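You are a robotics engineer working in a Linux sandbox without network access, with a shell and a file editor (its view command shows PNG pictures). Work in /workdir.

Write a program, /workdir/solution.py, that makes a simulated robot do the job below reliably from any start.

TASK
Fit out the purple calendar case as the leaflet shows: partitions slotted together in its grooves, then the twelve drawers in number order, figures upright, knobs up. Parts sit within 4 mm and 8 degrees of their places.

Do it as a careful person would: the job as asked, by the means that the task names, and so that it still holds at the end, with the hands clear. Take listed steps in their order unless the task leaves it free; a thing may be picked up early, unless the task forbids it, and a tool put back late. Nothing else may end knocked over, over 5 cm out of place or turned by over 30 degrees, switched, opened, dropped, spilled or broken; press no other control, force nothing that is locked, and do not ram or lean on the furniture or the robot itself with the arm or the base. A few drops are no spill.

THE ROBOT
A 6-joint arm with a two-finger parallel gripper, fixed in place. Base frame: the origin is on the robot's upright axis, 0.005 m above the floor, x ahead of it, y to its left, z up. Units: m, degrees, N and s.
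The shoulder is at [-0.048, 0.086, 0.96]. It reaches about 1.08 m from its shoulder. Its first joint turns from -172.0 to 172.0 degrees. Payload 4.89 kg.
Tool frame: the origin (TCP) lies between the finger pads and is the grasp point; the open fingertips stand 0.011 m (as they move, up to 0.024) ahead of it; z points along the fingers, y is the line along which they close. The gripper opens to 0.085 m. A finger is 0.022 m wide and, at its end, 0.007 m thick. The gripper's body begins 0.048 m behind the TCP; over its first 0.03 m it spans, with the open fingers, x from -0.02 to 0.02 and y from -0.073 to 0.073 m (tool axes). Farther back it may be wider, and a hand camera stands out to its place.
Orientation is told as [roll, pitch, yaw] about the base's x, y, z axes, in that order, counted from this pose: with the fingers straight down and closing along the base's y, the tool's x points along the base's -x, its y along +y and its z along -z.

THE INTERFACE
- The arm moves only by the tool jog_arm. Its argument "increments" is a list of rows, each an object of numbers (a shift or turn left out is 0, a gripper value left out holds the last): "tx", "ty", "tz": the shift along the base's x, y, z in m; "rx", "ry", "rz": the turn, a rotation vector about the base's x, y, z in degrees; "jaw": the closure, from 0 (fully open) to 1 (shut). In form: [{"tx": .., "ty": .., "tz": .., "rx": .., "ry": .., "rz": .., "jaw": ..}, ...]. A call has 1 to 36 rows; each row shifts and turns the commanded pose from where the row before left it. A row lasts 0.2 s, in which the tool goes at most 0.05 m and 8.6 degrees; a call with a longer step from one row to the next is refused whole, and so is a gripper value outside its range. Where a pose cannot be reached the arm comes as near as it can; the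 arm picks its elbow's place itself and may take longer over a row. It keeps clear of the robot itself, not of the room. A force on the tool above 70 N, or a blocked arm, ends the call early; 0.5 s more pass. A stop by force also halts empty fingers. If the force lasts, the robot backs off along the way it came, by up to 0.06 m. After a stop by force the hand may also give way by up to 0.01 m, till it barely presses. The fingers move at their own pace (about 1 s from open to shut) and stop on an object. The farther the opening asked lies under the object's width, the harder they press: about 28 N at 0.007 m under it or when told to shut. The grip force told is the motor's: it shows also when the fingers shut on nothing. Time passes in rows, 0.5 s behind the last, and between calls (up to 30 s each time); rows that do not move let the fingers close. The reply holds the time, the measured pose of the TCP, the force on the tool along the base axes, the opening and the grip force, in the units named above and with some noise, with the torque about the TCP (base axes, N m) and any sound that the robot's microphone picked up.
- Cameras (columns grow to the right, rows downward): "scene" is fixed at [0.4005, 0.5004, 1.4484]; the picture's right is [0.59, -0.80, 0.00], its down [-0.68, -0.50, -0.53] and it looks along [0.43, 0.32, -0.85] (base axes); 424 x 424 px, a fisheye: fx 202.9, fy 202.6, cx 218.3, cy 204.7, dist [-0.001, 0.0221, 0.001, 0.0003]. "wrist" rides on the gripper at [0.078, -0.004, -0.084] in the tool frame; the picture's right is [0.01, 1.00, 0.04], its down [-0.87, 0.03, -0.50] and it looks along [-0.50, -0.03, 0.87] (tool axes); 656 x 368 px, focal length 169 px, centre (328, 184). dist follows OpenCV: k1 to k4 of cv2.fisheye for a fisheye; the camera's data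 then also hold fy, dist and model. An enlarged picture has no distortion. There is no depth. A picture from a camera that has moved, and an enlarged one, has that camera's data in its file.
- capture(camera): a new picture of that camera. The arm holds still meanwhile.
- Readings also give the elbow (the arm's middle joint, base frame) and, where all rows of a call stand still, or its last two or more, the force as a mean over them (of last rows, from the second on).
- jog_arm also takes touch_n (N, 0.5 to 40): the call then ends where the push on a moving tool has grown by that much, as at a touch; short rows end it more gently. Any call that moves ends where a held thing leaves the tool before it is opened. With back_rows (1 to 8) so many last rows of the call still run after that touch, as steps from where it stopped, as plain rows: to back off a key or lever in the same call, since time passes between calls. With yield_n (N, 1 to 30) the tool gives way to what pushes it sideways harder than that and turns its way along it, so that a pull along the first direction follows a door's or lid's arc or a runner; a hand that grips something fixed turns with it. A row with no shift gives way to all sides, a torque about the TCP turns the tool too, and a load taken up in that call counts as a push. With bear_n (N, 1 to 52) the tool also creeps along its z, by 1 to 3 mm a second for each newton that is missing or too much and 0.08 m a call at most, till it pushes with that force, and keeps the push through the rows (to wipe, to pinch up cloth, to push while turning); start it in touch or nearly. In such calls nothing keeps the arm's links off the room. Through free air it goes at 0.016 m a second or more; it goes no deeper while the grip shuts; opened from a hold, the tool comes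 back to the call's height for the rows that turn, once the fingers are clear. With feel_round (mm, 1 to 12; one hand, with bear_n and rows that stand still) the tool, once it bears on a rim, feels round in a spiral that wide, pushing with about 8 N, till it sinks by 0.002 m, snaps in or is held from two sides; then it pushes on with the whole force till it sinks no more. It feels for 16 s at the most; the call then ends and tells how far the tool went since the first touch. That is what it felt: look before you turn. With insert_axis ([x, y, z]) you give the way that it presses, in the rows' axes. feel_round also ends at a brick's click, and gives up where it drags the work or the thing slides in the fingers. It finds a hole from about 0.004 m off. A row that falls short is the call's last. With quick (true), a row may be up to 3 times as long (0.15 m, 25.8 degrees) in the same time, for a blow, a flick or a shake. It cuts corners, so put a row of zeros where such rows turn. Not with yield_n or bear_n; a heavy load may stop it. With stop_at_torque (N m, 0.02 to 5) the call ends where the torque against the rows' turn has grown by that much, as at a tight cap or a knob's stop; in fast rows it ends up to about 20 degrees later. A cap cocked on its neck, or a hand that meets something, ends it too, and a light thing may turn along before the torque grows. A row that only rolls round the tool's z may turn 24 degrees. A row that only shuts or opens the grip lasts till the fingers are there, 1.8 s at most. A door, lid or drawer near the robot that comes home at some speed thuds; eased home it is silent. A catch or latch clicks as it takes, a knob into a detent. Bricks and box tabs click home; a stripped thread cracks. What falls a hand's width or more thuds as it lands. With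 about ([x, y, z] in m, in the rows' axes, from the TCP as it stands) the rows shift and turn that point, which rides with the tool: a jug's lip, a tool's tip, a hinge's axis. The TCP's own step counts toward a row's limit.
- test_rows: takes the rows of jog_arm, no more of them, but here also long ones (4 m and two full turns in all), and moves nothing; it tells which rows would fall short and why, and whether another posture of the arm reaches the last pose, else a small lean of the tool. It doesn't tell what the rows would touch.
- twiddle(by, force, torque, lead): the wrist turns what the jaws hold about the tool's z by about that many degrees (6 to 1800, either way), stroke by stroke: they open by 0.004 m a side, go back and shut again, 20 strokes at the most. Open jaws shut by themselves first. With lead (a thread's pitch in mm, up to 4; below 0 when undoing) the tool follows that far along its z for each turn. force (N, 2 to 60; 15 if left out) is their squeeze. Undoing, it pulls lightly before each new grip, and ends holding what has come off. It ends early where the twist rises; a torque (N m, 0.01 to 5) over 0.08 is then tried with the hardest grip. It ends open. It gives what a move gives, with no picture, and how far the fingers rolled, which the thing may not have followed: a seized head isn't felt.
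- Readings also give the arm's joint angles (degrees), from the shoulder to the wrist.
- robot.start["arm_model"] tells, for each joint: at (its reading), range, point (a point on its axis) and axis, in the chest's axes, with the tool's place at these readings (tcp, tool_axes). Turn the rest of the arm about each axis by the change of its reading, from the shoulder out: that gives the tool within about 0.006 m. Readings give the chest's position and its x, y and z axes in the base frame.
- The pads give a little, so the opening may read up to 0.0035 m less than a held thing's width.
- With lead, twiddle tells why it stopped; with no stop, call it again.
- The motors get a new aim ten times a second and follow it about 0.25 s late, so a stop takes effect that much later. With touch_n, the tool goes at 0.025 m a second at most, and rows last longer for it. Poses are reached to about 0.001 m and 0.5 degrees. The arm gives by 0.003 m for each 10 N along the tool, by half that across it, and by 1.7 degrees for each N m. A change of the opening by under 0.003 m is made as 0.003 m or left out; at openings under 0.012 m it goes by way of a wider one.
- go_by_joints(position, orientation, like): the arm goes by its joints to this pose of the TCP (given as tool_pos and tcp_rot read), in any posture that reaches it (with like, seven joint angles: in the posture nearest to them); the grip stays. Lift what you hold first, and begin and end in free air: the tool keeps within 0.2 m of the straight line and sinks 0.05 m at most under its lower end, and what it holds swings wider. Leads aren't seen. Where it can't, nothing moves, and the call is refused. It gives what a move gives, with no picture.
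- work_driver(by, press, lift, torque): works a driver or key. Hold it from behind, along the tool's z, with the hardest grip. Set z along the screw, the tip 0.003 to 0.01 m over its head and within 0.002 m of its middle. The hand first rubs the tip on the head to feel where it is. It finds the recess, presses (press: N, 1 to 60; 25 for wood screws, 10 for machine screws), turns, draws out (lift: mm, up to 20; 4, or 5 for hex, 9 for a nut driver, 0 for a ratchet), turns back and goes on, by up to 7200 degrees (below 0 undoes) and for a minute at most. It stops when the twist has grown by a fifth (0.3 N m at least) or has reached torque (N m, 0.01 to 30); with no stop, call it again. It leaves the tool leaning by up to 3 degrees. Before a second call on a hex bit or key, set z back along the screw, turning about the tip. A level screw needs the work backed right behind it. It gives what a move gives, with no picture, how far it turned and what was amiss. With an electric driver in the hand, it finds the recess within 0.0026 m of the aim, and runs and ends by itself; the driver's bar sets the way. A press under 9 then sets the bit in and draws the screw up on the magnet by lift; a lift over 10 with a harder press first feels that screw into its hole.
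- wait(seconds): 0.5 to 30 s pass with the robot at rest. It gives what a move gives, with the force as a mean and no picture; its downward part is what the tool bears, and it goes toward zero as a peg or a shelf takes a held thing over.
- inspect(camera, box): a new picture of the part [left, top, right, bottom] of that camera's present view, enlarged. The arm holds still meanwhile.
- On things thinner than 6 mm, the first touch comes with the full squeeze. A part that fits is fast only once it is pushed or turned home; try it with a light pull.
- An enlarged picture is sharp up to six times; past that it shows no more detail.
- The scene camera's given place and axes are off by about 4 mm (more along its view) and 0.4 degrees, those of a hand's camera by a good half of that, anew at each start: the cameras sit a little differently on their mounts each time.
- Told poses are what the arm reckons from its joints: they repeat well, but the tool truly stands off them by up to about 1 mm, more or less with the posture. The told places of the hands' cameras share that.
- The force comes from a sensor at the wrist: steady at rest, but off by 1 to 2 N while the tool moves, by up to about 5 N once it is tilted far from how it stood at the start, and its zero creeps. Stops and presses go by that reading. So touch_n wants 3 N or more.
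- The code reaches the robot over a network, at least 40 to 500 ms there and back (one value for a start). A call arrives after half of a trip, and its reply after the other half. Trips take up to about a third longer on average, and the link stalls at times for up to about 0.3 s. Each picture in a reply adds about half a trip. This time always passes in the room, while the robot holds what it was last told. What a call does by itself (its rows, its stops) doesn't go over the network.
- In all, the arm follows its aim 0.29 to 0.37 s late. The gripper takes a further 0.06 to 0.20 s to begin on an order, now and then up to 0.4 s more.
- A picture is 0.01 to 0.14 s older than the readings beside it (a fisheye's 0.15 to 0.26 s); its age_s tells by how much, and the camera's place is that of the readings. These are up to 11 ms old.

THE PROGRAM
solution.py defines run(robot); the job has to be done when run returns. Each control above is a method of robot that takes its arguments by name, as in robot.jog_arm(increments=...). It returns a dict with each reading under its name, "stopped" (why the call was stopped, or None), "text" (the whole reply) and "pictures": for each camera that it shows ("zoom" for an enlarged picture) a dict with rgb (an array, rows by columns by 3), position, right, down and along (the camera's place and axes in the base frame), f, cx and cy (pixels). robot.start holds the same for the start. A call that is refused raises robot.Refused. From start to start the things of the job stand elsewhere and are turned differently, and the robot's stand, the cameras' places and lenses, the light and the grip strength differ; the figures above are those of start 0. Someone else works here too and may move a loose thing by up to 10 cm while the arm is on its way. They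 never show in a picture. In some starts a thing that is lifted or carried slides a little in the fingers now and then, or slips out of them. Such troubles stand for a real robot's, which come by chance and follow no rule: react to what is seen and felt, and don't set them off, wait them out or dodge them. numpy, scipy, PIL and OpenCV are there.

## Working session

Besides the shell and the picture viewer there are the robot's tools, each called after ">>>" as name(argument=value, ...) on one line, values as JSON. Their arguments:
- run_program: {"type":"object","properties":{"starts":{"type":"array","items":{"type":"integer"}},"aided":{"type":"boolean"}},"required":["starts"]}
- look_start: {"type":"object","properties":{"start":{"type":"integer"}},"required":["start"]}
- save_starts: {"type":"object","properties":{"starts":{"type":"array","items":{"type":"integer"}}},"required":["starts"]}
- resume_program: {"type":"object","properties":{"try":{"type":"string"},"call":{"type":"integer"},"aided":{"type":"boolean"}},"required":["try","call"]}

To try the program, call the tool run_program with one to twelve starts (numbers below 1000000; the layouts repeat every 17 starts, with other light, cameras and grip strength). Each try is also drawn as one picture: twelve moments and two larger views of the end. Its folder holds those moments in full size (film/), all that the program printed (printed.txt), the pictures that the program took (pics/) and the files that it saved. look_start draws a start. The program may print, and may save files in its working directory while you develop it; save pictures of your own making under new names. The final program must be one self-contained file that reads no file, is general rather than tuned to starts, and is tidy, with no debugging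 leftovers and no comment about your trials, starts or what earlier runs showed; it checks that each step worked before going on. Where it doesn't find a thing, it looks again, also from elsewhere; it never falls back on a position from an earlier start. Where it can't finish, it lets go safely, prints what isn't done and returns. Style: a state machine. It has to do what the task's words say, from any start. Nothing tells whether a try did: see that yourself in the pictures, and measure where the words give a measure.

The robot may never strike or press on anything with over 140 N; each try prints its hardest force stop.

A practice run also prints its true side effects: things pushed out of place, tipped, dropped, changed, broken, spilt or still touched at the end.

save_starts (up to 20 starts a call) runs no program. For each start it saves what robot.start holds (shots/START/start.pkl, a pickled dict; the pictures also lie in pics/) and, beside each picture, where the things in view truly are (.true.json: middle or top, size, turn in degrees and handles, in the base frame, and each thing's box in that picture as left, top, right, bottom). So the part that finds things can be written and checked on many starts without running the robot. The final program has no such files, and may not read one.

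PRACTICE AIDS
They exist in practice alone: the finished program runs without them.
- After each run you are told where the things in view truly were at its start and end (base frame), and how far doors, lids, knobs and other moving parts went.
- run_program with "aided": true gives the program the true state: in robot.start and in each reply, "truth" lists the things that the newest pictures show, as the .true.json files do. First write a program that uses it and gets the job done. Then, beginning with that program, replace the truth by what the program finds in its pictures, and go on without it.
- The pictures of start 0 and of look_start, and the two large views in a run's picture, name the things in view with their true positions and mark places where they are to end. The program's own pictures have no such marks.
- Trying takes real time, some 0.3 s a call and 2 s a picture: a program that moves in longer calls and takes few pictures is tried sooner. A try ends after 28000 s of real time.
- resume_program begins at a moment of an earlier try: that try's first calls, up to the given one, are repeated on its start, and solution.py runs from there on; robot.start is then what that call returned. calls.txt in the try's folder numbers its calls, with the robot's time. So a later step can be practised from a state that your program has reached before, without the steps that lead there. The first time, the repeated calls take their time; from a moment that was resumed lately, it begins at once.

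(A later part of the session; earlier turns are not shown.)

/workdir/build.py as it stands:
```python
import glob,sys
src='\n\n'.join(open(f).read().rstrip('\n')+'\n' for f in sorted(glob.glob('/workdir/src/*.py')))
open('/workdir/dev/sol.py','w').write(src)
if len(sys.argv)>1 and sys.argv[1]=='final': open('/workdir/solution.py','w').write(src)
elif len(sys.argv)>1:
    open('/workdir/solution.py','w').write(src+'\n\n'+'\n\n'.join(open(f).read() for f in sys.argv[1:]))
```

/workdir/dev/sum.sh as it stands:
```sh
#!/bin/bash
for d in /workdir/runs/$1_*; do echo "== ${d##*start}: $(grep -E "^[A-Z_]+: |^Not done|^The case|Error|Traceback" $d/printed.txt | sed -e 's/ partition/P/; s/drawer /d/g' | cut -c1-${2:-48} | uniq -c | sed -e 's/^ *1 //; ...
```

```bash
cd /workdir && cat src/80_job*
```

```text
# ---------------------------------------------------------------- the state machine

State = Enum("State", "FIND_CASE MEASURE_CASE SURVEY CHOOSE SEARCH APPROACH TAKE DRAW DRAG SET_DOWN REGRIP "
                      "CARRY INSERT CHECK INSPECT RECOVER GIVE_UP WITHDRAW END")

# Where the camera is pointed to look over the work top: so far ahead, and so far left of a line.
SURVEY = [(0.62, 0), (0.62, -0.24), (0.88, -0.24), (0.62, -0.48), (0.88, -0.48), (0.88, 0), (0.85, 0.28), (0.6, 0.28)]

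# Where the camera stands to see one place from all sides, and the hand's yaw there.
ALL_SIDES = [((-0.06, 0.03, 0.26), 0), ((-0.03, -0.13, 0.23), 70), ((0.04, 0, 0.27), 0), ((-0.03, 0.13, 0.23), -70),
             ((-0.15, 0, 0.22), 0)]


class Job:
    """Each state is a method that returns the next one, or raises Trouble."""

    def __init__(self, robot):
        self.robot = robot
        self.arm = Arm(robot)
        self.eye = Eye(robot, self.arm)
        self.steps = Counter()      # by part
        self.setbacks = Counter()   # by part, and by part and state
        self.failed = None          # the state in which the last trouble came
        self.sighting = None        # roughly where the case is
        self.table = None
        self.part = None            # the part being worked on
        self.purpose = None         # the state that it is taken for
        self.doubted = None         # the pose at which it last wasn't seen from the hand
        self.plan = None
        self.hold = None            # its pose in the tool frame, while it is held
        self.motion = None          # how the stand is to be drawn by it
        self.drawn = np.eye(4)      # how the stand has been drawn so far

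    def run(self):
        state = State.FIND_CASE
        while state is not State.END:
            self.steps[self.part] += 1
            if self.steps[self.part] > 120 and state is not State.WITHDRAW:
                state = State.GIVE_UP
            try:
                state = getattr(self, state.name.lower())()
            except (Trouble, self.robot.Refused) as trouble:
                print(f"{state.name}: {trouble}")
                state = self.after_trouble(state)
        left = [part.name for part in self.table.parts if not part.done] if self.table else ["the whole job"]
        print("Not done: " + ", ".join(left) if left else "The case is fitted out.")

    def after_trouble(self, state):
        if state in (State.GIVE_UP, State.WITHDRAW):
            return State(state.value + 1)
        self.failed = state
        self.setbacks.update([self.part, (self.part, state)])
        return State.RECOVER if self.setbacks[self.part, state] < (3 if state is State.SEARCH else 10) else State.GIVE_UP

    # ------------------------------------------------------------ looking

    def elsewhere(self, state, by, again=0):
        """A level shift that differs after each setback in this state."""
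        again += self.setbacks[self.part, state]
        return turn("z", 130 * again)[:, 0] * by * min(again, 1)

    def look_at(self, point, radius, offset, yaw=0.0):
        """The elbow stands out to the right, so the camera goes no farther that way than parts were seen."""
        place = point + offset
        place[1] = max(place[1], min(0.0, self.table.known_ground[:, 1].min() + 0.04) if self.table else 0.0)
        self.travel(self.eye.facing(point, place, yaw))
        return self.eye.look(point + radius * np.array([turn("z", a)[0] for a in range(0, 360, 30)]))

    def look_round(self, start):
        """Pictures of the whole work top."""
        for x, y in SURVEY:
            point = start + (x, y, 0)
            yield self.look_at(point, 0.2, ((0.55 - point[0]) / 3, 0, 0.34))

    def look_at_partitions(self, pose):
        centre = np.r_[pose[:2, 3], self.table.z + 0.03]
        across = turn("z", heading(pose))[:, 1]
        across *= np.sign(across @ self.arm.inward(centre))
        views = [self.look_at(centre, 0.19, across * aside + UP * height)
                 for aside, height in ((-0.06, 0.3), (0.05, 0.3), (0.16, 0.26))]
        return self.table.note_partitions(views, centre)

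    def follow_case(self):
        """Brings the case's pose up to date from where the hand is. Returns whether it was still there."""
        table, view = self.table, self.eye.look(self.table.rim)
        if self.hold is not None:
            view.hide(apply(view.tool @ self.hold, self.part.corners))
        fit, _ = fit_case(view, table.case, table.unit, 0.003)
        if fit.quality > 0.7:
            table.case = fit.pose
        return fit.quality > 0.7

    def find_case_again(self):
        table = self.table
        for offset in ((-0.03, 0, 0.36), (-0.1, 0.08, 0.34), (-0.1, -0.08, 0.34)):
            fit, _ = sight_case(self.look_at(table.case[:3, 3], 0.25, offset), table.case[:3, 3], 0.28, [table.unit])
            if fit.quality > 0.5:
                yaw = heading(table.case) + wrap(heading(fit.pose) - heading(table.case), 180)
                table.case = flat(*fit.pose[:3, 3], yaw)
                self.follow_case()
                return
        raise Trouble("the case isn't where it was")

    def follow_hold(self):
        """Brings the part's pose in the hand up to date."""
        view = self.eye.look(apply(self.arm.pose @ self.hold, self.part.corners))
        fit = self.part.refit_held(view, view.tool @ inverse(self.plan.grip.tool))
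        if fit.quality > 0.6:
            self.hold = inverse(view.tool) @ fit.pose

    # ------------------------------------------------------------ moving and holding

    def travel(self, goal):
        """Goes up, across and down, so that the hand and what it holds pass over the case and the parts."""
        start, z = self.arm.aim, goal[2, 3]
        if self.table:
            points = hand_points(round(self.arm.gap, 2))
            if self.hold is not None:
                points = np.vstack([points, apply(self.hold, self.part.corners)])
            lowest = min((points @ T[2, :3]).min() for T in [start] + self.arm.way(start, goal))
            z = self.table.overhead(self.part if self.hold is not None else None) - lowest
        self.arm.move(*(at_height(T, max(z, T[2, 3])) for T in (start, goal)), goal)

    def line_up(self, with_case):
        """Brings the part over its target and looks at both, the hand askew so that their edges aren't mixed up."""
        arm, table, part = self.arm, self.table, self.part
        place = inverse(self.plan.case) @ self.plan.target
        height = max(0.04, table.overhead(part) - apply(self.plan.target, part.corners)[:, 2].min())
        arm.move(raised(arm.aim, 0.02), step=0.012)
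        for _ in range(5):
            tool = raised(self.plan.target, height) @ inverse(self.hold)
            self.travel(tool @ flat(0, 0, 0, np.copysign(20, -arm.posture(tool).last) * self.plan.grip.firm))
            self.make_sure_of_hold()
            if with_case:
                if not self.follow_case():
                    self.find_case_again()
                self.plan = self.plan._replace(target=table.case @ place, case=table.case)
            if self.plan.grip.firm:
                self.follow_hold()
            if distance(arm.pose, raised(self.plan.target, height) @ inverse(self.hold)) < 0.004:
                return
        raise Trouble(f"{part.name} doesn't come in line with its place")

    def holding(self):
        return abs(self.arm.gap - self.plan.grip.width) < min(0.004, 0.6 * self.plan.grip.width)

    def make_sure_of_hold(self):
        if not self.holding():
            raise Trouble(f"{self.part.name} isn't between the fingers")

    def note_grip(self, tool):
        """Takes in where on the part the fingers have shut."""
        self.hold = inverse(tool)
        self.plan = self.plan._replace(grip=self.plan.grip._replace(tool=tool))
        self.make_sure_of_hold()

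    def let_go(self):
        self.part.put(self.arm.pose @ self.hold)
        self.hold = None
        self.arm.set_gap(max(self.plan.grip.gap - 0.004, self.arm.gap + 0.004))
        self.arm.move(backed_off(self.arm.aim), raised(backed_off(self.arm.aim), 0.03), step=0.02)

    def put_back(self):
        origin = self.part.pose @ inverse(self.hold)
        self.travel(raised(frame(origin[:3, 3], self.arm.aim[:3, :3]) if self.plan.grip.scoop else origin, 0.06))
        self.arm.probe(raised(self.arm.aim, -0.062))
        self.let_go()

    def press(self, point, force):
        """Presses on a point in the case with shut fingers. Returns how far above it they were stopped."""
        tool = tips_at(point, hand_axes(yaw_and_tilt(self.arm.aim[:3, :3])[0]))
        self.travel(raised(tool, DEPTH * self.table.unit + 0.012))
        if self.arm.gap > 0.002:
            self.arm.set_gap(0)
        if not self.arm.probe(raised(tool, 0.005), force):
            self.arm.probe(raised(tool, -0.007), force, step=0.002)
        return self.arm.pose[2, 3] - tool[2, 3]

    def plans(self):
        """What to take the part for, and how: the best first."""
        table, part = self.table, self.part
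        if self.motion is not None:
            yield State.DRAW, table.plan(part, part.pose, [self.motion @ part.pose], part.grips, table.in_stand())
        if not is_upright(part.pose) and sum(distance(miss, frame(part.near)) < 0.04 for miss in table.misses) > 1:
            yield State.DRAG, table.plan_drag(part)
        yield State.CARRY, table.plan_seating(part, part.pose)
        yield State.SET_DOWN, table.plan_rest(part, part.pose, part.grips_at(table, part.pose))
        yield State.DRAG, table.plan_push(part) or table.plan_drag(part)
        raise Trouble(f"the hand can't get at {part.name}")

    # ------------------------------------------------------------ states

    def find_case(self):
        z = self.robot.start["chest position"][2] - 0.17
        for view in self.look_round(self.elsewhere(State.FIND_CASE, 0.07) + (0, 0.25, z)):
            fit, _ = sight_case(view, view.middle(z), 0.38, UNITS)
            if fit.quality > 0.3:
                self.sighting = fit.pose[:3, 3] + self.elsewhere(State.MEASURE_CASE, 0.015)
                return State.MEASURE_CASE
        raise Trouble("the case isn't in view")

    def measure_case(self):
        """Finds the case's height and size from two sides, then its front, then all of it more closely."""
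        views = [self.look_at(self.sighting, 0.17, (-0.02, aside, 0.3)) for aside in (-0.05, 0.05)]
        (left, unit), (right, _) = (sight_case(view, self.sighting, 0.2, UNITS) for view in views)
        if min(left.quality, right.quality) < 0.6:
            raise Trouble("the case's rim isn't clear")
        first, baseline = views[0].pose[:3, 3], views[1].pose[:3, 3] - views[0].pose[:3, 3]
        stretch = baseline @ baseline / ((baseline + left.pose[:3, 3] - right.pose[:3, 3]) @ baseline)
        case, unit = flat(*(first + (left.pose[:3, 3] - first) * stretch), heading(left.pose)), unit * stretch

        fronts = sorted((case, case @ flat(0, 0, 0, 180)), key=lambda T: T[:3, 1] @ self.arm.inward(T[:3, 3]))
        for front, back in (fronts, fronts[::-1]):
            out = -front[:3, 1]
            yaw = np.clip(wrap(heading(front) + 90), -80, 80)
            views.append(self.look_at(case[:3, 3] + 0.04 * out, 0.14, 0.17 * out + 0.24 * UP, yaw))
            labelled = has_label(views[-1], front, unit)
            if labelled is not None:
                break
        else:
            raise Trouble("the case's label isn't in view")

        views += [self.look_at(case[:3, 3], 0.13, turn("z", yaw) @ (-back_off, 0, height), yaw)
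                  for yaw, back_off, height in ((80, 0.07, 0.2), (0, 0.1, 0.19), (0, 0.0, 0.18), (-80, 0.07, 0.2))]
        fit, unit, correction = measure_case(views, front if labelled else back, unit)
        if fit.quality < 0.85:
            raise Trouble("the pictures of the case don't agree")
        self.eye.correction = correction
        self.table = Table(self.arm, fit.pose, unit)
        return State.SURVEY

    def survey(self):
        table, views, sightings = self.table, [], []
        for view in self.look_round(self.elsewhere(State.SURVEY, 0.07) + table.case[:3, 3] * (0, 1, 1)):
            views.append(view)
            sightings += table.upright_drawers(view)
            table.note_drawers(sightings)
        poses = [pose for pose, _ in table.loose_partitions(views, table.case[:3, 3], 0.7)]
        for _ in range(2):
            if poses and any(part.pose is None for part in table.partitions):
                middle = np.mean([pose[:3, 3] for pose in poses if distance(pose, poses[0]) < 0.22], axis=0)
                poses = self.look_at_partitions(frame(middle, poses[0][:3, :3]))
        for part in table.parts:
            part.learn_tint(views)
        missing = [part.name for part in table.parts if part.pose is None]
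        if missing and self.setbacks[self.part, State.SURVEY] < 2:
            raise Trouble("not found: " + ", ".join(missing))
        return State.CHOOSE

    def choose(self):
        """The next part of the leaflet; the stand is drawn nearer if need be, and put back by its last partition."""
        table = self.table
        part = next((part for part in table.parts if not part.done), None)
        self.part, self.motion = part, None
        if part is None:
            return State.INSPECT
        if part.pose is None:
            return State.SEARCH
        if table.height_in_seat(part) is not None and self.setbacks[part, State.CHECK] < 2:
            return State.CHECK
        if table.in_stand() == [part] and np.abs(apply(self.drawn, part.near) - part.near).max() > 0.005:
            self.motion = inverse(self.drawn)
        elif part in table.in_stand() and not table.is_handy(part, part.pose, AWKWARD):
            self.part, self.motion = table.plan_draw(part)
        return State.APPROACH

    def search(self):
        """Looks for the part where it was last, where it was first, then all over the work top."""
        table, part = self.table, self.part
        self.find_case_again()
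        if part in table.in_stand():
            self.look_at_partitions(part.pose)
            return State.CHOOSE
        part.pose = None
        places = [place[:2] for place in (part.near, part.home) if place is not None]
        for visit, place in enumerate(2 * places + list(np.add(SURVEY, (0, table.case[1, 3])))):
            centre = np.r_[place, table.z + 0.03] + self.elsewhere(State.SEARCH, 0.04, visit)
            views = [self.look_at(centre, 0.14 + part.size[0] / 4, offset, yaw) for offset, yaw in ALL_SIDES]
            table.note_part(part, views, centre)
            if part.pose is not None:
                return State.CHOOSE
        raise Trouble(f"{part.name} isn't in view")

    def approach(self):
        """Brings the open fingers over the part, and looks whether it is still there."""
        part = self.part
        for _ in range(3):
            self.purpose, self.plan = next((purpose, plan) for purpose, plan in self.plans() if plan)
            self.travel(raised(backed_off(way_of(self.plan.grip, part.pose)[0]), part.standoff))
            self.arm.set_gap(self.plan.grip.gap)
            fit = part.refit(self.eye.look(apply(part.pose, part.corners)), part.pose)
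            before = part.pose
            if fit.quality > (0.7 if is_upright(before) else 0.4):
                part.put(fit.pose)
            elif not self.plan.grip.scoop and (self.doubted is None or distance(self.doubted, before) > 0.003):
                self.doubted = before
                raise Trouble(f"{part.name} isn't where it was")
            if distance(before, part.pose) < 0.005 and self.arm.reaches(*way_of(self.plan.grip, part.pose), spare=0.003):
                return State.DRAG if self.purpose is State.DRAG else State.TAKE
        raise Trouble(f"{part.name} doesn't keep its place")

    def take(self):
        arm, grip = self.arm, self.plan.grip
        way = way_of(grip, self.part.pose)
        ready = backed_off(way[0])
        self.table.misses.append(way[0])
        arm.move(ready)
        arm.settle(ready)
        if arm.probe(arm.aim @ inverse(ready) @ way[0], force=5) and distance(arm.pose, way[0]) > 0.004:
            arm.move(ready, step=0.01)
            raise Trouble(f"the fingers met something at {self.part.name}")
        if grip.feel:
            arm.probe(backed_off(arm.aim, -grip.feel), step=0.001)
        if grip.scoop:
            arm.move(*way[1:], step=0.003)
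        arm.set_gap(0)
        # The fingers set the part square between them; the rest of the hand's error stays in the hold.
        error = inverse(arm.pose) @ way[-1]
        self.note_grip(grip.tool @ nudge(-np.r_[error[:3, 3], spin_of(error[:3, :3])] * (1, 0, 1, 0, 1, 0)))
        self.table.misses.pop()
        return self.purpose

    def draw(self):
        table, before = self.table, self.arm.pose
        stopped = self.arm.probe(self.motion @ self.arm.aim, force=10, step=0.004)
        motion = self.arm.pose @ inverse(before) if stopped else self.motion
        self.drawn = motion @ self.drawn
        table.stand = [(motion @ pose, box) for pose, box in table.stand]
        self.let_go()
        self.look_at_partitions(self.part.pose)
        if stopped:
            raise Trouble("the stand met something")
        return State.CHOOSE

    def drag(self):
        """Shifts the part with shut fingers, pushing at its edge or bearing on it."""
        arm, part, grip = self.arm, self.part, self.plan.grip
        start, shift = part.pose @ grip.tool, frame(self.plan.target[:3, 3] - part.pose[:3, 3])
        arm.move(backed_off(start))
        touched = arm.probe(start) or arm.probe(raised(start, -grip.feel), step=0.002)
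        if touched and grip.feel:
            arm.follow([shift @ arm.aim], 0.0015, bear_n=4)
        elif touched or grip.feel or arm.probe(shift @ arm.aim, force=6, step=0.003):
            self.table.misses.append(start)
        arm.move(raised(arm.aim, 0.04), step=0.01)
        part.put(self.plan.target)
        return State.SEARCH

    def set_down(self):
        """Puts the part on a rest from which it can be taken in a better way."""
        arm, on_rim = self.arm, isinstance(self.part, Partition)
        self.line_up(on_rim)
        tool = self.plan.target @ inverse(self.hold)
        arm.move(at_height(tool, arm.aim[2, 3]))
        arm.probe(raised(tool, -0.001), step=0.003)
        self.make_sure_of_hold()
        if distance(arm.pose, tool) > 0.022:
            self.table.misses.append(self.plan.target @ self.plan.grip.tool)
            raise Trouble(f"{self.part.name} met something")
        if on_rim and is_upright(self.plan.target):
            return State.REGRIP
        self.part.lain.append(self.plan.target)
        self.let_go()
        return State.SEARCH

    def regrip(self):
        """Lets a partition settle on the rim between loose fingers, takes it anew and sees where it ends."""
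        arm, table, part, rest = self.arm, self.table, self.part, self.plan.target
        part.put(rest)
        plan = table.plan(part, rest, table.seats(part), [part.overlooking_grip(self.plan.grip, self.eye)])
        if plan is None:
            self.let_go()
            return State.SEARCH
        arm.set_gap(part.size[1] + 0.005)
        arm.move(rest @ plan.grip.tool, step=0.005)
        arm.set_gap(0)
        self.purpose, self.plan = State.CARRY, plan
        self.note_grip(plan.grip.tool)
        lifted = raised(arm.aim, 0.025)
        arm.move(lifted, frame(lifted[:3, 0] * (0.035, 0.035, 0)) @ lifted, step=0.012)
        slide = part.slide_seen(self.eye, arm.pose @ self.hold)
        self.note_grip(frame((-slide, 0, 0)) @ plan.grip.tool)
        if abs(slide) > 0.004:
            self.purpose, self.plan = State.SET_DOWN, self.plan._replace(target=rest)
        return self.purpose

    def carry(self):
        self.line_up(True)
        return State.INSERT

    def insert(self):
        arm, depth = self.arm, self.part.size[2]
        aside = self.elsewhere(State.INSERT, 0.0008) * (self.setbacks[self.part, State.INSERT] > 1)
        home = self.plan.target @ frame(aside) @ inverse(self.hold)
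        mouth = raised(home, depth + 0.004)
        arm.move(at_height(home, arm.aim[2, 3]))
        if not arm.probe(mouth):
            arm.settle(mouth)
            arm.probe(raised(arm.aim, -depth - 0.005))
        for force in (6, 10):
            if self.holding() and 0.003 < arm.pose[2, 3] - home[2, 3] < depth - 0.002:
                arm.probe(at_height(arm.aim, home[2, 3]), force, step=0.003)
        self.make_sure_of_hold()
        if arm.pose[2, 3] - home[2, 3] > depth - 0.01:
            raise Trouble(f"{self.part.name} caught on an edge")
        self.let_go()
        return State.CHECK

    def check(self):
        """A partition is pressed home and felt to be flush; a drawer is seen in its cell, and pressed if in doubt."""
        table, part = self.table, self.part
        doubt = self.setbacks[part] or (table.height_in_seat(part) or 1) > 0.002
        if not self.follow_case():
            self.find_case_again()
        seat = table.seats(part)[0]
        part.put(seat)
        if isinstance(part, Drawer):
            view = self.look_at(seat[:3, 3], 0.05, self.elsewhere(State.CHECK, 0.04) + 0.19 * UP)
            if not part.shows_figure(view, seat):
                raise Trouble(f"{part.name} isn't seen in its cell")
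        if isinstance(part, Partition) or doubt:
            for force in (5, 15):
                proud = np.array([self.press(point, force) for point in apply(seat, part.pressing_points)])
                if proud.max() < 0.001:
                    break
            if np.abs(proud).max() > 0.003:
                raise Trouble(f"{part.name} doesn't sit home")
        part.done = True
        return State.CHOOSE

    def inspect(self):
        table = self.table
        self.find_case_again()
        views = [self.look_at(table.case[:3, 3], 0.13, self.elsewhere(State.INSPECT, 0.03) + (-0.01, aside, 0.22))
                 for aside in (-0.04, 0.04)]
        for drawer in table.drawers:
            drawer.done = any(drawer.shows_figure(view, table.seats(drawer)[0]) for view in views)
        if not all(drawer.done for drawer in table.drawers):
            raise Trouble("not every drawer is seen in its cell")
        return State.WITHDRAW

    def recover(self):
        """Goes on with a part that is still held, levelling a partition that has caught; else looks for it."""
        arm, part = self.arm, self.part
        if self.table is None:
            return State.FIND_CASE
        if part is None:
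            return State.SURVEY if self.failed is State.SURVEY else State.CHOOSE
        if self.hold is None:
            return State.SEARCH
        if self.failed is State.TAKE or self.purpose is State.DRAW:
            self.let_go()
        elif self.holding() and self.failed is State.INSERT and isinstance(part, Drawer):
            if self.setbacks[part, State.INSERT] % 2:
                return State.CARRY
            self.table.misses.append(self.plan.target @ self.plan.grip.tool)
            self.put_back()
        elif self.holding():
            if self.failed in (State.SET_DOWN, State.INSERT):
                rest = self.table.plan_rest(part, raised(arm.pose @ self.hold, 0.02), [self.plan.grip._replace(scoop=())])
                self.purpose, self.plan = (State.SET_DOWN, rest) if rest else (self.purpose, self.plan)
            return self.purpose
        elif arm.gap > 0.001:
            self.put_back()
        else:
            here = apply(arm.pose @ self.hold, part.centre)
            part.near = here + np.clip((part.near - here) / 2, -0.035, 0.035)
            part.pose, self.hold = None, None
            arm.move(raised(arm.aim, 0.05))
        return State.SEARCH

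    def give_up(self):
        if self.hold is not None and self.arm.gap > 0.001:
            self.put_back()
        return State.WITHDRAW

    def withdraw(self):
        if self.hold is not None:
            self.let_go()
        self.arm.move(raised(self.arm.aim, 0.1))
        return State.END


def run(robot):
    Job(robot).run()
```

```bash
cd /workdir && cat dev/which.py dev/drop.py && python3 build.py dev/spy.py dev/trace.py && python3 -c "import ast;ast.parse(open('solution.py').read())"
```

```text
WHICH={0,1,2,4}
_move=Arm.move; _carry=Job.carry; DROP=dict(n=None,done=set())
def carry_(self):
    i=self.table.parts.index(self.part)
    if 'rng' not in DROP: DROP['rng']=np.random.default_rng(int(abs(self.robot.start['tool_pos'][2]*1e4+self.robot.start['tool_pos'][0]*1e7)))
    if i in WHICH and i not in DROP['done']:
        DROP['done'].add(i); arm,T,rng=self.arm,self.table,DROP['rng']
        arm.move(raised(arm.aim,0.02),step=0.012)
        goal=at_height(self.plan.target,T.overhead(self.part)+DEPTH*T.unit)@inverse(self.hold); up=at_height(arm.aim,goal[2,3])
        a=arm.way(arm.aim,up); b=arm.way(up,goal); poses=[arm.aim]+a+b+b[-1:]*3
        rows=[dict(zip(("tx","ty","tz","rx","ry","rz"),np.r_[q[:3,3]-p[:3,3],spin_of(q[:3,:3]@p[:3,:3].T)].tolist())) for p,q in zip(poses,poses[1:])]
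        k=len(a)+1+int(rng.random()**1.5*min(len(b),9 if i<5 else 12))
        rows[k]['jaw']=0.6; arm.jog(rows[:k+2]); arm.aim=arm.pose; arm.set_gap(0.03)
        print('!! DROP',self.part.name,k-len(a),len(b)); arm.move(raised(arm.aim,0.03)); arm.set_gap(0)
        raise Trouble('dropped')
    return _carry(self)
Job.carry=carry_
_choose=Job.choose
def choose_(self):
    r=_choose(self)
    return State.WITHDRAW if self.part is not None and self.motion is None and self.table.parts.index(self.part)>max(WHICH) else r
Job.choose=choose_
```

>>> run_program(starts=[229,240,241,242,243,244,245,246], aided=true)

```text
start 229: the program ran to its end; ended at 877 s after 459 calls; force stops 0; side effects: none; picture: runs/019_start229/film.png
truly, at the start (base frame, m): purple calendar case middle [0.753, 0.232, 0.756], turned -171.0 degrees; long partition middle [0.624, 0.469, 0.76], turned -113.0 degrees; long partition middle [0.655, 0.432, 0.76], turned -113.0 degrees; short partition middle [0.704, 0.436, 0.76], turned 67.0 degrees; short partition middle [0.744, 0.419, 0.76], turned 67.0 degrees; short partition middle [0.784, 0.403, 0.76], turned 67.0 degrees; day one drawer middle [0.812, 0.058, 0.761], turned 52.0 degrees; day two drawer middle [0.534, -0.1, 0.761], turned 173.0 degrees; day three drawer middle [0.785, -0.138, 0.761], turned 53.0 degrees; day four drawer middle [0.833, -0.009, 0.761], turned 102.0 degrees; day five drawer middle [0.731, 0.029, 0.761], turned -93.0 degrees; day six drawer middle [0.734, -0.081, 0.761], turned -140.0 degrees; day seven drawer middle [0.62, -0.085, 0.761], turned 113.0 degrees; day eight drawer middle [0.606, 0.013, 0.761], turned -90.0 degrees; day nine drawer middle [0.521, 0.121, 0.761],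 turned 93.0 degrees; day ten drawer middle [0.659, -0.179, 0.761], turned 36.0 degrees
truly, at the end (base frame, m): purple calendar case middle [0.754, 0.231, 0.756], turned -170.0 degrees; long partition middle [0.759, 0.207, 0.758], turned -170.0 degrees; long partition middle [0.75, 0.255, 0.758], turned -170.0 degrees; short partition middle [0.706, 0.223, 0.758], turned -80.0 degrees; short partition middle [0.754, 0.231, 0.758], turned -80.0 degrees; short partition middle [0.803, 0.24, 0.758], turned -80.0 degrees; day one drawer middle [0.835, 0.194, 0.765], turned -170.0 degrees; day two drawer middle [0.788, 0.187, 0.765], turned -170.0 degrees; day three drawer middle [0.739, 0.178, 0.765], turned -170.0 degrees; day four drawer middle [0.69, 0.17, 0.765], turned -171.0 degrees; day five drawer middle [0.827, 0.243, 0.765], turned -171.0 degrees; day six drawer middle [0.778, 0.235, 0.765], turned -172.0 degrees; day seven drawer middle [0.731, 0.227, 0.765], turned -170.0 degrees; day eight drawer middle [0.682, 0.219, 0.765], turned -170.0 degrees; day nine drawer middle [0.819, 0.292, 0.765], turned -170.0 degrees; day ten drawer middle [0.771, 0.284, 0.765], turned -171.0 degrees

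start 240: the program ran to its end; ended at 1152 s after 556 calls; force stops 0; side effects: none; picture: runs/019_start240/film.png
truly, at the start (base frame, m): purple calendar case middle [0.676, 0.22, 0.772], turned -174.0 degrees; long partition middle [0.563, 0.46, 0.776], turned -68.0 degrees; long partition middle [0.606, 0.477, 0.776], turned -68.0 degrees; short partition middle [0.649, 0.494, 0.776], turned 112.0 degrees; short partition middle [0.691, 0.511, 0.776], turned 112.0 degrees; short partition middle [0.734, 0.529, 0.776], turned 112.0 degrees; day one drawer middle [0.805, -0.096, 0.777], turned 99.0 degrees; day two drawer middle [0.653, -0.135, 0.777], turned 125.0 degrees; day three drawer middle [0.487, -0.179, 0.777], turned 141.0 degrees; day four drawer middle [0.587, 0.061, 0.777], turned -155.0 degrees; day five drawer middle [0.499, 0.193, 0.777], turned 148.0 degrees; day six drawer middle [0.577, -0.043, 0.777], turned -100.0 degrees; day seven drawer middle [0.56, -0.198, 0.777], turned -58.0 degrees; day eight drawer middle [0.497, 0.321, 0.777], turned -81.0 degrees; day nine drawer middle [0.473, -0.067, 0.777], turned -146.0 degrees; day ten drawer middle [0.474, 0.066, 0.777], turned -76.0 degrees
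truly, at the end (base frame, m): purple calendar case middle [0.677, 0.22, 0.772], turned -174.0 degrees; long partition middle [0.679, 0.194, 0.774], turned 6.0 degrees; long partition middle [0.674, 0.246, 0.774], turned 6.0 degrees; short partition middle [0.625, 0.214, 0.774], turned 96.0 degrees; short partition middle [0.676, 0.22, 0.774], turned 96.0 degrees; short partition middle [0.728, 0.225, 0.774], turned 96.0 degrees; day one drawer middle [0.761, 0.176, 0.781], turned -174.0 degrees; day two drawer middle [0.709, 0.171, 0.781], turned -174.0 degrees; day three drawer middle [0.657, 0.166, 0.781], turned -174.0 degrees; day four drawer middle [0.604, 0.159, 0.781], turned -174.0 degrees; day five drawer middle [0.755, 0.228, 0.781], turned -174.0 degrees; day six drawer middle [0.702, 0.223, 0.781], turned -174.0 degrees; day seven drawer middle [0.65, 0.217, 0.781], turned -174.0 degrees; day eight drawer middle [0.599, 0.211, 0.781], turned -174.0 degrees; day nine drawer middle [0.749, 0.28, 0.781], turned -174.0 degrees; day ten drawer middle [0.697, 0.275, 0.781], turned -173.0 degrees

start 241: the program ran to its end; ended at 895 s after 485 calls; force stops 0; side effects: none; picture: runs/019_start241/film.png
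truly, at the start (base frame, m): purple calendar case middle [0.689, 0.121, 0.754], turned -99.0 degrees; long partition middle [0.58, 0.491, 0.758], turned -121.0 degrees; long partition middle [0.617, 0.468, 0.758], turned -121.0 degrees; short partition middle [0.655, 0.445, 0.758], turned 59.0 degrees; short partition middle [0.693, 0.422, 0.758], turned 59.0 degrees; short partition middle [0.745, 0.377, 0.752], turned 60.0 degrees; day one drawer middle [0.502, -0.196, 0.759], turned -137.0 degrees; day two drawer middle [0.698, -0.04, 0.759], turned -53.0 degrees; day three drawer middle [0.738, -0.119, 0.759], turned -74.0 degrees; day four drawer middle [0.688, -0.325, 0.759], turned -134.0 degrees; day five drawer middle [0.835, -0.262, 0.759], turned 75.0 degrees; day six drawer middle [0.752, -0.262, 0.759], turned -3.0 degrees; day seven drawer middle [0.831, 0.203, 0.759], turned 112.0 degrees; day eight drawer middle [0.984, -0.126, 0.759], turned -177.0 degrees; day nine drawer middle [0.529, 0.209, 0.759], turned -72.0 degrees; day ten drawer middle [0.553, -0.027, 0.759], turned 145.0 degrees
truly, at the end (base frame, m): purple calendar case middle [0.691, 0.121, 0.754], turned -99.0 degrees; long partition middle [0.716, 0.117, 0.756], turned -99.0 degrees; long partition middle [0.666, 0.125, 0.756], turned -99.0 degrees; short partition middle [0.683, 0.072, 0.756], turned -9.0 degrees; short partition middle [0.691, 0.121, 0.756], turned -9.0 degrees; short partition middle [0.699, 0.17, 0.756], turned -9.0 degrees; day one drawer middle [0.753, 0.187, 0.763], turned -100.0 degrees; day two drawer middle [0.745, 0.138, 0.763], turned -100.0 degrees; day three drawer middle [0.736, 0.088, 0.763], turned -100.0 degrees; day four drawer middle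 [0.729, 0.038, 0.763], turned -100.0 degrees; day five drawer middle [0.704, 0.195, 0.763], turned -99.0 degrees; day six drawer middle [0.696, 0.146, 0.763], turned -99.0 degrees; day seven drawer middle [0.687, 0.096, 0.763], turned -100.0 degrees; day eight drawer middle [0.679, 0.046, 0.763], turned -100.0 degrees; day nine drawer middle [0.655, 0.203, 0.763], turned -101.0 degrees; day ten drawer middle [0.646, 0.153, 0.763], turned -101.0 degrees

start 242: the program ran to its end; ended at 1194 s after 585 calls; force stops 0; side effects: none; picture: runs/019_start242/film.png
truly, at the start (base frame, m): purple calendar case middle [0.749, 0.146, 0.769], turned -175.0 degrees; long partition middle [0.54, 0.367, 0.773], turned -93.0 degrees; long partition middle [0.583, 0.365, 0.773], turned -93.0 degrees; short partition middle [0.626, 0.363, 0.773], turned 87.0 degrees; short partition middle [0.669, 0.362, 0.773], turned 87.0 degrees; short partition middle [0.712, 0.36, 0.773], turned 87.0 degrees; day one drawer middle [0.818, -0.164, 0.774], turned -2.0 degrees; day two drawer middle [0.587, 0.034, 0.774], turned 160.0 degrees; day three drawer middle [0.577, -0.185, 0.774], turned 112.0 degrees; day four drawer middle [0.495, -0.367, 0.774], turned 62.0 degrees; day five drawer middle [0.648, -0.19, 0.774], turned -101.0 degrees; day six drawer middle [0.783, 0.0, 0.774], turned -107.0 degrees; day seven drawer middle [0.485, -0.228, 0.774], turned -153.0 degrees; day eight drawer middle [0.496, 0.072, 0.774], turned 171.0 degrees; day nine drawer middle [0.658, 0.002, 0.774], turned 113.0 degrees; day ten drawer middle [0.652, -0.083, 0.774], turned 155.0 degrees
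truly, at the end (base frame, m): purple calendar case middle [0.75, 0.146, 0.769], turned -174.0 degrees; long partition middle [0.753, 0.122, 0.771], turned -174.0 degrees; long partition middle [0.748, 0.17, 0.771], turned -174.0 degrees; short partition middle [0.702, 0.141, 0.771], turned -84.0 degrees; short partition middle [0.75, 0.146, 0.771], turned -84.0 degrees; short partition middle [0.799, 0.151, 0.771], turned -84.0 degrees; day one drawer middle [0.828, 0.104, 0.778], turned -174.0 degrees; day two drawer middle [0.78, 0.099, 0.778], turned -175.0 degrees; day three drawer middle [0.731, 0.095, 0.778], turned -174.0 degrees; day four drawer middle [0.682, 0.089, 0.778], turned -175.0 degrees; day five drawer middle [0.823, 0.152, 0.778], turned -174.0 degrees; day six drawer middle [0.775, 0.148, 0.778], turned -174.0 degrees; day seven drawer middle [0.726, 0.143, 0.778], turned -174.0 degrees; day eight drawer middle [0.678, 0.139, 0.778], turned -174.0 degrees; day nine drawer middle [0.818, 0.201, 0.778], turned -174.0 degrees; day ten drawer middle [0.769, 0.197, 0.778], turned -174.0 degrees

start 243: the program ran to its end; ended at 1614 s after 705 calls; force stops 0; side effects: none; picture: runs/019_start243/film.png
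truly, at the start (base frame, m): purple calendar case middle [0.721, 0.321, 0.755], turned -89.0 degrees; long partition middle [0.582, 0.596, 0.759], turned -105.0 degrees; long partition middle [0.627, 0.585, 0.759], turned -105.0 degrees; short partition middle [0.671, 0.573, 0.759], turned 75.0 degrees; short partition middle [0.715, 0.561, 0.759], turned 75.0 degrees; short partition middle [0.759, 0.55, 0.759], turned 75.0 degrees; day one drawer middle [0.563, 0.141, 0.76], turned -27.0 degrees; day two drawer middle [0.911, 0.353, 0.76], turned 16.0 degrees; day three drawer middle [0.593, 0.224, 0.76], turned 104.0 degrees; day four drawer middle [1.023, 0.034, 0.76], turned -54.0 degrees; day five drawer middle [0.732, -0.031, 0.76], turned -35.0 degrees; day six drawer middle [0.946, -0.12, 0.76], turned -11.0 degrees; day seven drawer middle [0.783, 0.141, 0.76], turned -134.0 degrees; day eight drawer middle [0.66, 0.09, 0.76], turned 102.0 degrees; day nine drawer middle [0.802, -0.148, 0.76], turned 73.0 degrees; day ten drawer middle [0.895, 0.06, 0.76], turned -152.0 degrees
truly, at the end (base frame, m): purple calendar case middle [0.722, 0.321, 0.755], turned -89.0 degrees; long partition middle [0.747, 0.322, 0.757], turned -89.0 degrees; long partition middle [0.696, 0.321, 0.757], turned 91.0 degrees; short partition middle [0.723, 0.269, 0.757], turned 2.0 degrees; short partition middle [0.722, 0.321, 0.757], turned 1.0 degrees; short partition middle [0.72, 0.373, 0.757], turned 2.0 degrees; day one drawer middle [0.772, 0.401, 0.764], turned -89.0 degrees; day two drawer middle [0.773, 0.349, 0.764], turned -88.0 degrees; day three drawer middle [0.774, 0.297, 0.764], turned -88.0 degrees; day four drawer middle [0.775, 0.245, 0.764], turned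 -89.0 degrees; day five drawer middle [0.72, 0.4, 0.764], turned -89.0 degrees; day six drawer middle [0.721, 0.347, 0.764], turned -88.0 degrees; day seven drawer middle [0.723, 0.295, 0.764], turned -88.0 degrees; day eight drawer middle [0.724, 0.244, 0.764], turned -89.0 degrees; day nine drawer middle [0.667, 0.398, 0.764], turned -89.0 degrees; day ten drawer middle [0.669, 0.347, 0.764], turned -89.0 degrees

start 244: the program ran to its end; ended at 871 s after 452 calls; force stops 0; side effects: none; picture: runs/019_start244/film.png
truly, at the start (base frame, m): purple calendar case middle [0.604, 0.265, 0.77], turned -69.0 degrees; long partition middle [0.447, 0.551, 0.774], turned -104.0 degrees; long partition middle [0.495, 0.539, 0.774], turned -104.0 degrees; short partition middle [0.542, 0.528, 0.774], turned 76.0 degrees; short partition middle [0.589, 0.517, 0.774], turned 76.0 degrees; short partition middle [0.636, 0.505, 0.774], turned 76.0 degrees; day one drawer middle [0.501, -0.041, 0.775], turned -170.0 degrees; day two drawer middle [0.869, -0.013, 0.775], turned -35.0 degrees; day three drawer middle [0.524, -0.153, 0.775], turned 170.0 degrees; day four drawer middle [0.644, -0.038, 0.775], turned 9.0 degrees; day five drawer middle [0.779, 0.372, 0.775], turned 177.0 degrees; day six drawer middle [0.774, -0.103, 0.775], turned 31.0 degrees; day seven drawer middle [0.489, 0.1, 0.775], turned 108.0 degrees; day eight drawer middle [0.663, -0.2, 0.775], turned -131.0 degrees; day nine drawer middle [0.789, 0.08, 0.775], turned 75.0 degrees; day ten drawer middle [0.473, 0.225, 0.775], turned 27.0 degrees
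truly, at the end (base frame, m): purple calendar case middle [0.604, 0.265, 0.77], turned -69.0 degrees; long partition middle [0.629, 0.275, 0.772], turned 111.0 degrees; long partition middle [0.578, 0.255, 0.772], turned 111.0 degrees; short partition middle [0.624, 0.213, 0.772], turned 21.0 degrees; short partition middle [0.604, 0.265, 0.772], turned 21.0 degrees; short partition middle [0.584, 0.316, 0.772], turned 21.0 degrees; day one drawer middle [0.625, 0.362, 0.779], turned -70.0 degrees; day two drawer middle [0.646, 0.311, 0.779], turned -69.0 degrees; day three drawer middle [0.665, 0.258, 0.779], turned -69.0 degrees; day four drawer middle [0.685, 0.207, 0.779], turned -69.0 degrees; day five drawer middle [0.575, 0.342, 0.779], turned -70.0 degrees; day six drawer middle [0.594, 0.291, 0.779], turned -69.0 degrees; day seven drawer middle [0.614, 0.239, 0.779], turned -70.0 degrees; day eight drawer middle [0.633, 0.187, 0.779], turned -69.0 degrees; day nine drawer middle [0.523, 0.323, 0.779], turned -69.0 degrees; day ten drawer middle [0.543, 0.271, 0.779], turned -69.0 degrees

start 245: the program ran to its end; ended at 1220 s after 527 calls; force stops 0; side effects: none; picture: runs/019_start245/film.png
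truly, at the start (base frame, m): purple calendar case middle [0.744, 0.237, 0.768], turned -98.0 degrees; long partition middle [0.708, 0.518, 0.771], turned -97.0 degrees; long partition middle [0.747, 0.496, 0.771], turned -97.0 degrees; short partition middle [0.79, 0.495, 0.771], turned 83.0 degrees; short partition middle [0.833, 0.49, 0.771], turned 83.0 degrees; short partition middle [0.875, 0.485, 0.771], turned 83.0 degrees; day one drawer middle [0.924, 0.319, 0.772], turned -9.0 degrees; day two drawer middle [0.933, 0.058, 0.772], turned 175.0 degrees; day three drawer middle [0.707, 0.024, 0.772], turned 48.0 degrees; day four drawer middle [0.63, -0.055, 0.772], turned -56.0 degrees; day five drawer middle [0.84, -0.101, 0.772], turned -156.0 degrees; day six drawer middle [0.707, -0.26, 0.772], turned -136.0 degrees; day seven drawer middle [0.578, 0.258, 0.772], turned 179.0 degrees; day eight drawer middle [0.879, 0.168, 0.772], turned 60.0 degrees; day nine drawer middle [0.85, 0.055, 0.772], turned -137.0 degrees; day ten drawer middle [0.977, -0.072, 0.772], turned 179.0 degrees
truly, at the end (base frame, m): purple calendar case middle [0.745, 0.237, 0.768], turned -98.0 degrees; long partition middle [0.769, 0.234, 0.769], turned -98.0 degrees; long partition middle [0.721, 0.241, 0.769], turned -98.0 degrees; short partition middle [0.738, 0.19, 0.769], turned -8.0 degrees; short partition middle [0.745, 0.238, 0.769], turned 172.0 degrees; short partition middle [0.752, 0.285, 0.769], turned 172.0 degrees; day one drawer middle [0.802, 0.301, 0.776], turned -98.0 degrees; day two drawer middle [0.796, 0.253, 0.776], turned -98.0 degrees; day three drawer middle [0.789, 0.207, 0.776], turned -98.0 degrees; day four drawer middle [0.783, 0.159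, 0.776], turned -98.0 degrees; day five drawer middle [0.756, 0.309, 0.776], turned -99.0 degrees; day six drawer middle [0.749, 0.261, 0.776], turned -98.0 degrees; day seven drawer middle [0.741, 0.213, 0.776], turned -98.0 degrees; day eight drawer middle [0.735, 0.166, 0.776], turned -98.0 degrees; day nine drawer middle [0.709, 0.315, 0.776], turned -98.0 degrees; day ten drawer middle [0.701, 0.268, 0.776], turned -98.0 degrees

start 246: the program ran to its end; ended at 1184 s after 630 calls; force stops 0; side effects: none; picture: runs/019_start246/film.png
truly, at the start (base frame, m): purple calendar case middle [0.753, 0.232, 0.756], turned -171.0 degrees; long partition middle [0.624, 0.47, 0.76], turned -113.0 degrees; long partition middle [0.655, 0.432, 0.76], turned -113.0 degrees; short partition middle [0.704, 0.436, 0.76], turned 67.0 degrees; short partition middle [0.744, 0.42, 0.76], turned 67.0 degrees; short partition middle [0.783, 0.403, 0.76], turned 67.0 degrees; day one drawer middle [0.812, 0.058, 0.761], turned 52.0 degrees; day two drawer middle [0.534, -0.1, 0.761], turned 173.0 degrees; day three drawer middle [0.785, -0.138, 0.761], turned 53.0 degrees; day four drawer middle [0.833, -0.009, 0.761], turned 102.0 degrees; day five drawer middle [0.731, 0.029, 0.761], turned -93.0 degrees; day six drawer middle [0.734, -0.081, 0.761], turned -140.0 degrees; day seven drawer middle [0.62, -0.084, 0.761], turned 113.0 degrees; day eight drawer middle [0.606, 0.013, 0.761], turned -90.0 degrees; day nine drawer middle [0.521, 0.121, 0.761], turned 93.0 degrees; day ten drawer middle [0.659, -0.179, 0.761], turned 36.0 degrees
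truly, at the end (base frame, m): purple calendar case middle [0.754, 0.232, 0.756], turned -171.0 degrees; long partition middle [0.758, 0.209, 0.758], turned -171.0 degrees; long partition middle [0.751, 0.257, 0.758], turned -170.0 degrees; short partition middle [0.706, 0.225, 0.758], turned -81.0 degrees; short partition middle [0.754, 0.233, 0.758], turned -81.0 degrees; short partition middle [0.803, 0.241, 0.758], turned -81.0 degrees; day one drawer middle [0.835, 0.195, 0.765], turned -170.0 degrees; day two drawer middle [0.787, 0.188, 0.765], turned -171.0 degrees; day three drawer middle [0.739, 0.179, 0.765], turned -171.0 degrees; day four drawer middle [0.69, 0.172, 0.765], turned -170.0 degrees; day five drawer middle [0.827, 0.245, 0.765], turned -171.0 degrees; day six drawer middle [0.779, 0.237, 0.765], turned -170.0 degrees; day seven drawer middle [0.73, 0.228, 0.765], turned -170.0 degrees; day eight drawer middle [0.682, 0.221, 0.765], turned -170.0 degrees; day nine drawer middle [0.819, 0.292, 0.765], turned -170.0 degrees; day ten drawer middle [0.771, 0.284, 0.765], turned -170.0 degrees
```

```bash
cd /workdir && dev/sum.sh 019; cp -r src /tmp/src_v3
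```

```text
== 229: The case is fitted out.|
== 240: TAKE: d1 isn't between the fingers|4 INSPECT: not every dis seen in its cell|The case is fitted out.|
== 241: TAKE: d4 isn't between the fingers|The case is fitted out.|
== 242: 10 INSPECT: not every dis seen in its cell|Not done: d1|
== 243: CARRY: stopped in row 8: the held thing left the|CARRY: stopped in row 9: the held thing left the|CARRY: stopped in row 4: the held thing left the|TAKE: d7 isn't between the fingers|The case is fitted out.|
== 244: The case is fitted out.|
== 245: TAKE: d4 isn't between the fingers|CARRY: stopped in row 12: the held thing left th|The case is fitted out.|
== 246: APPROACH: d5 isn't where it was|10 INSPECT: not every dis seen in its cell|Not done: d1, d5|
```

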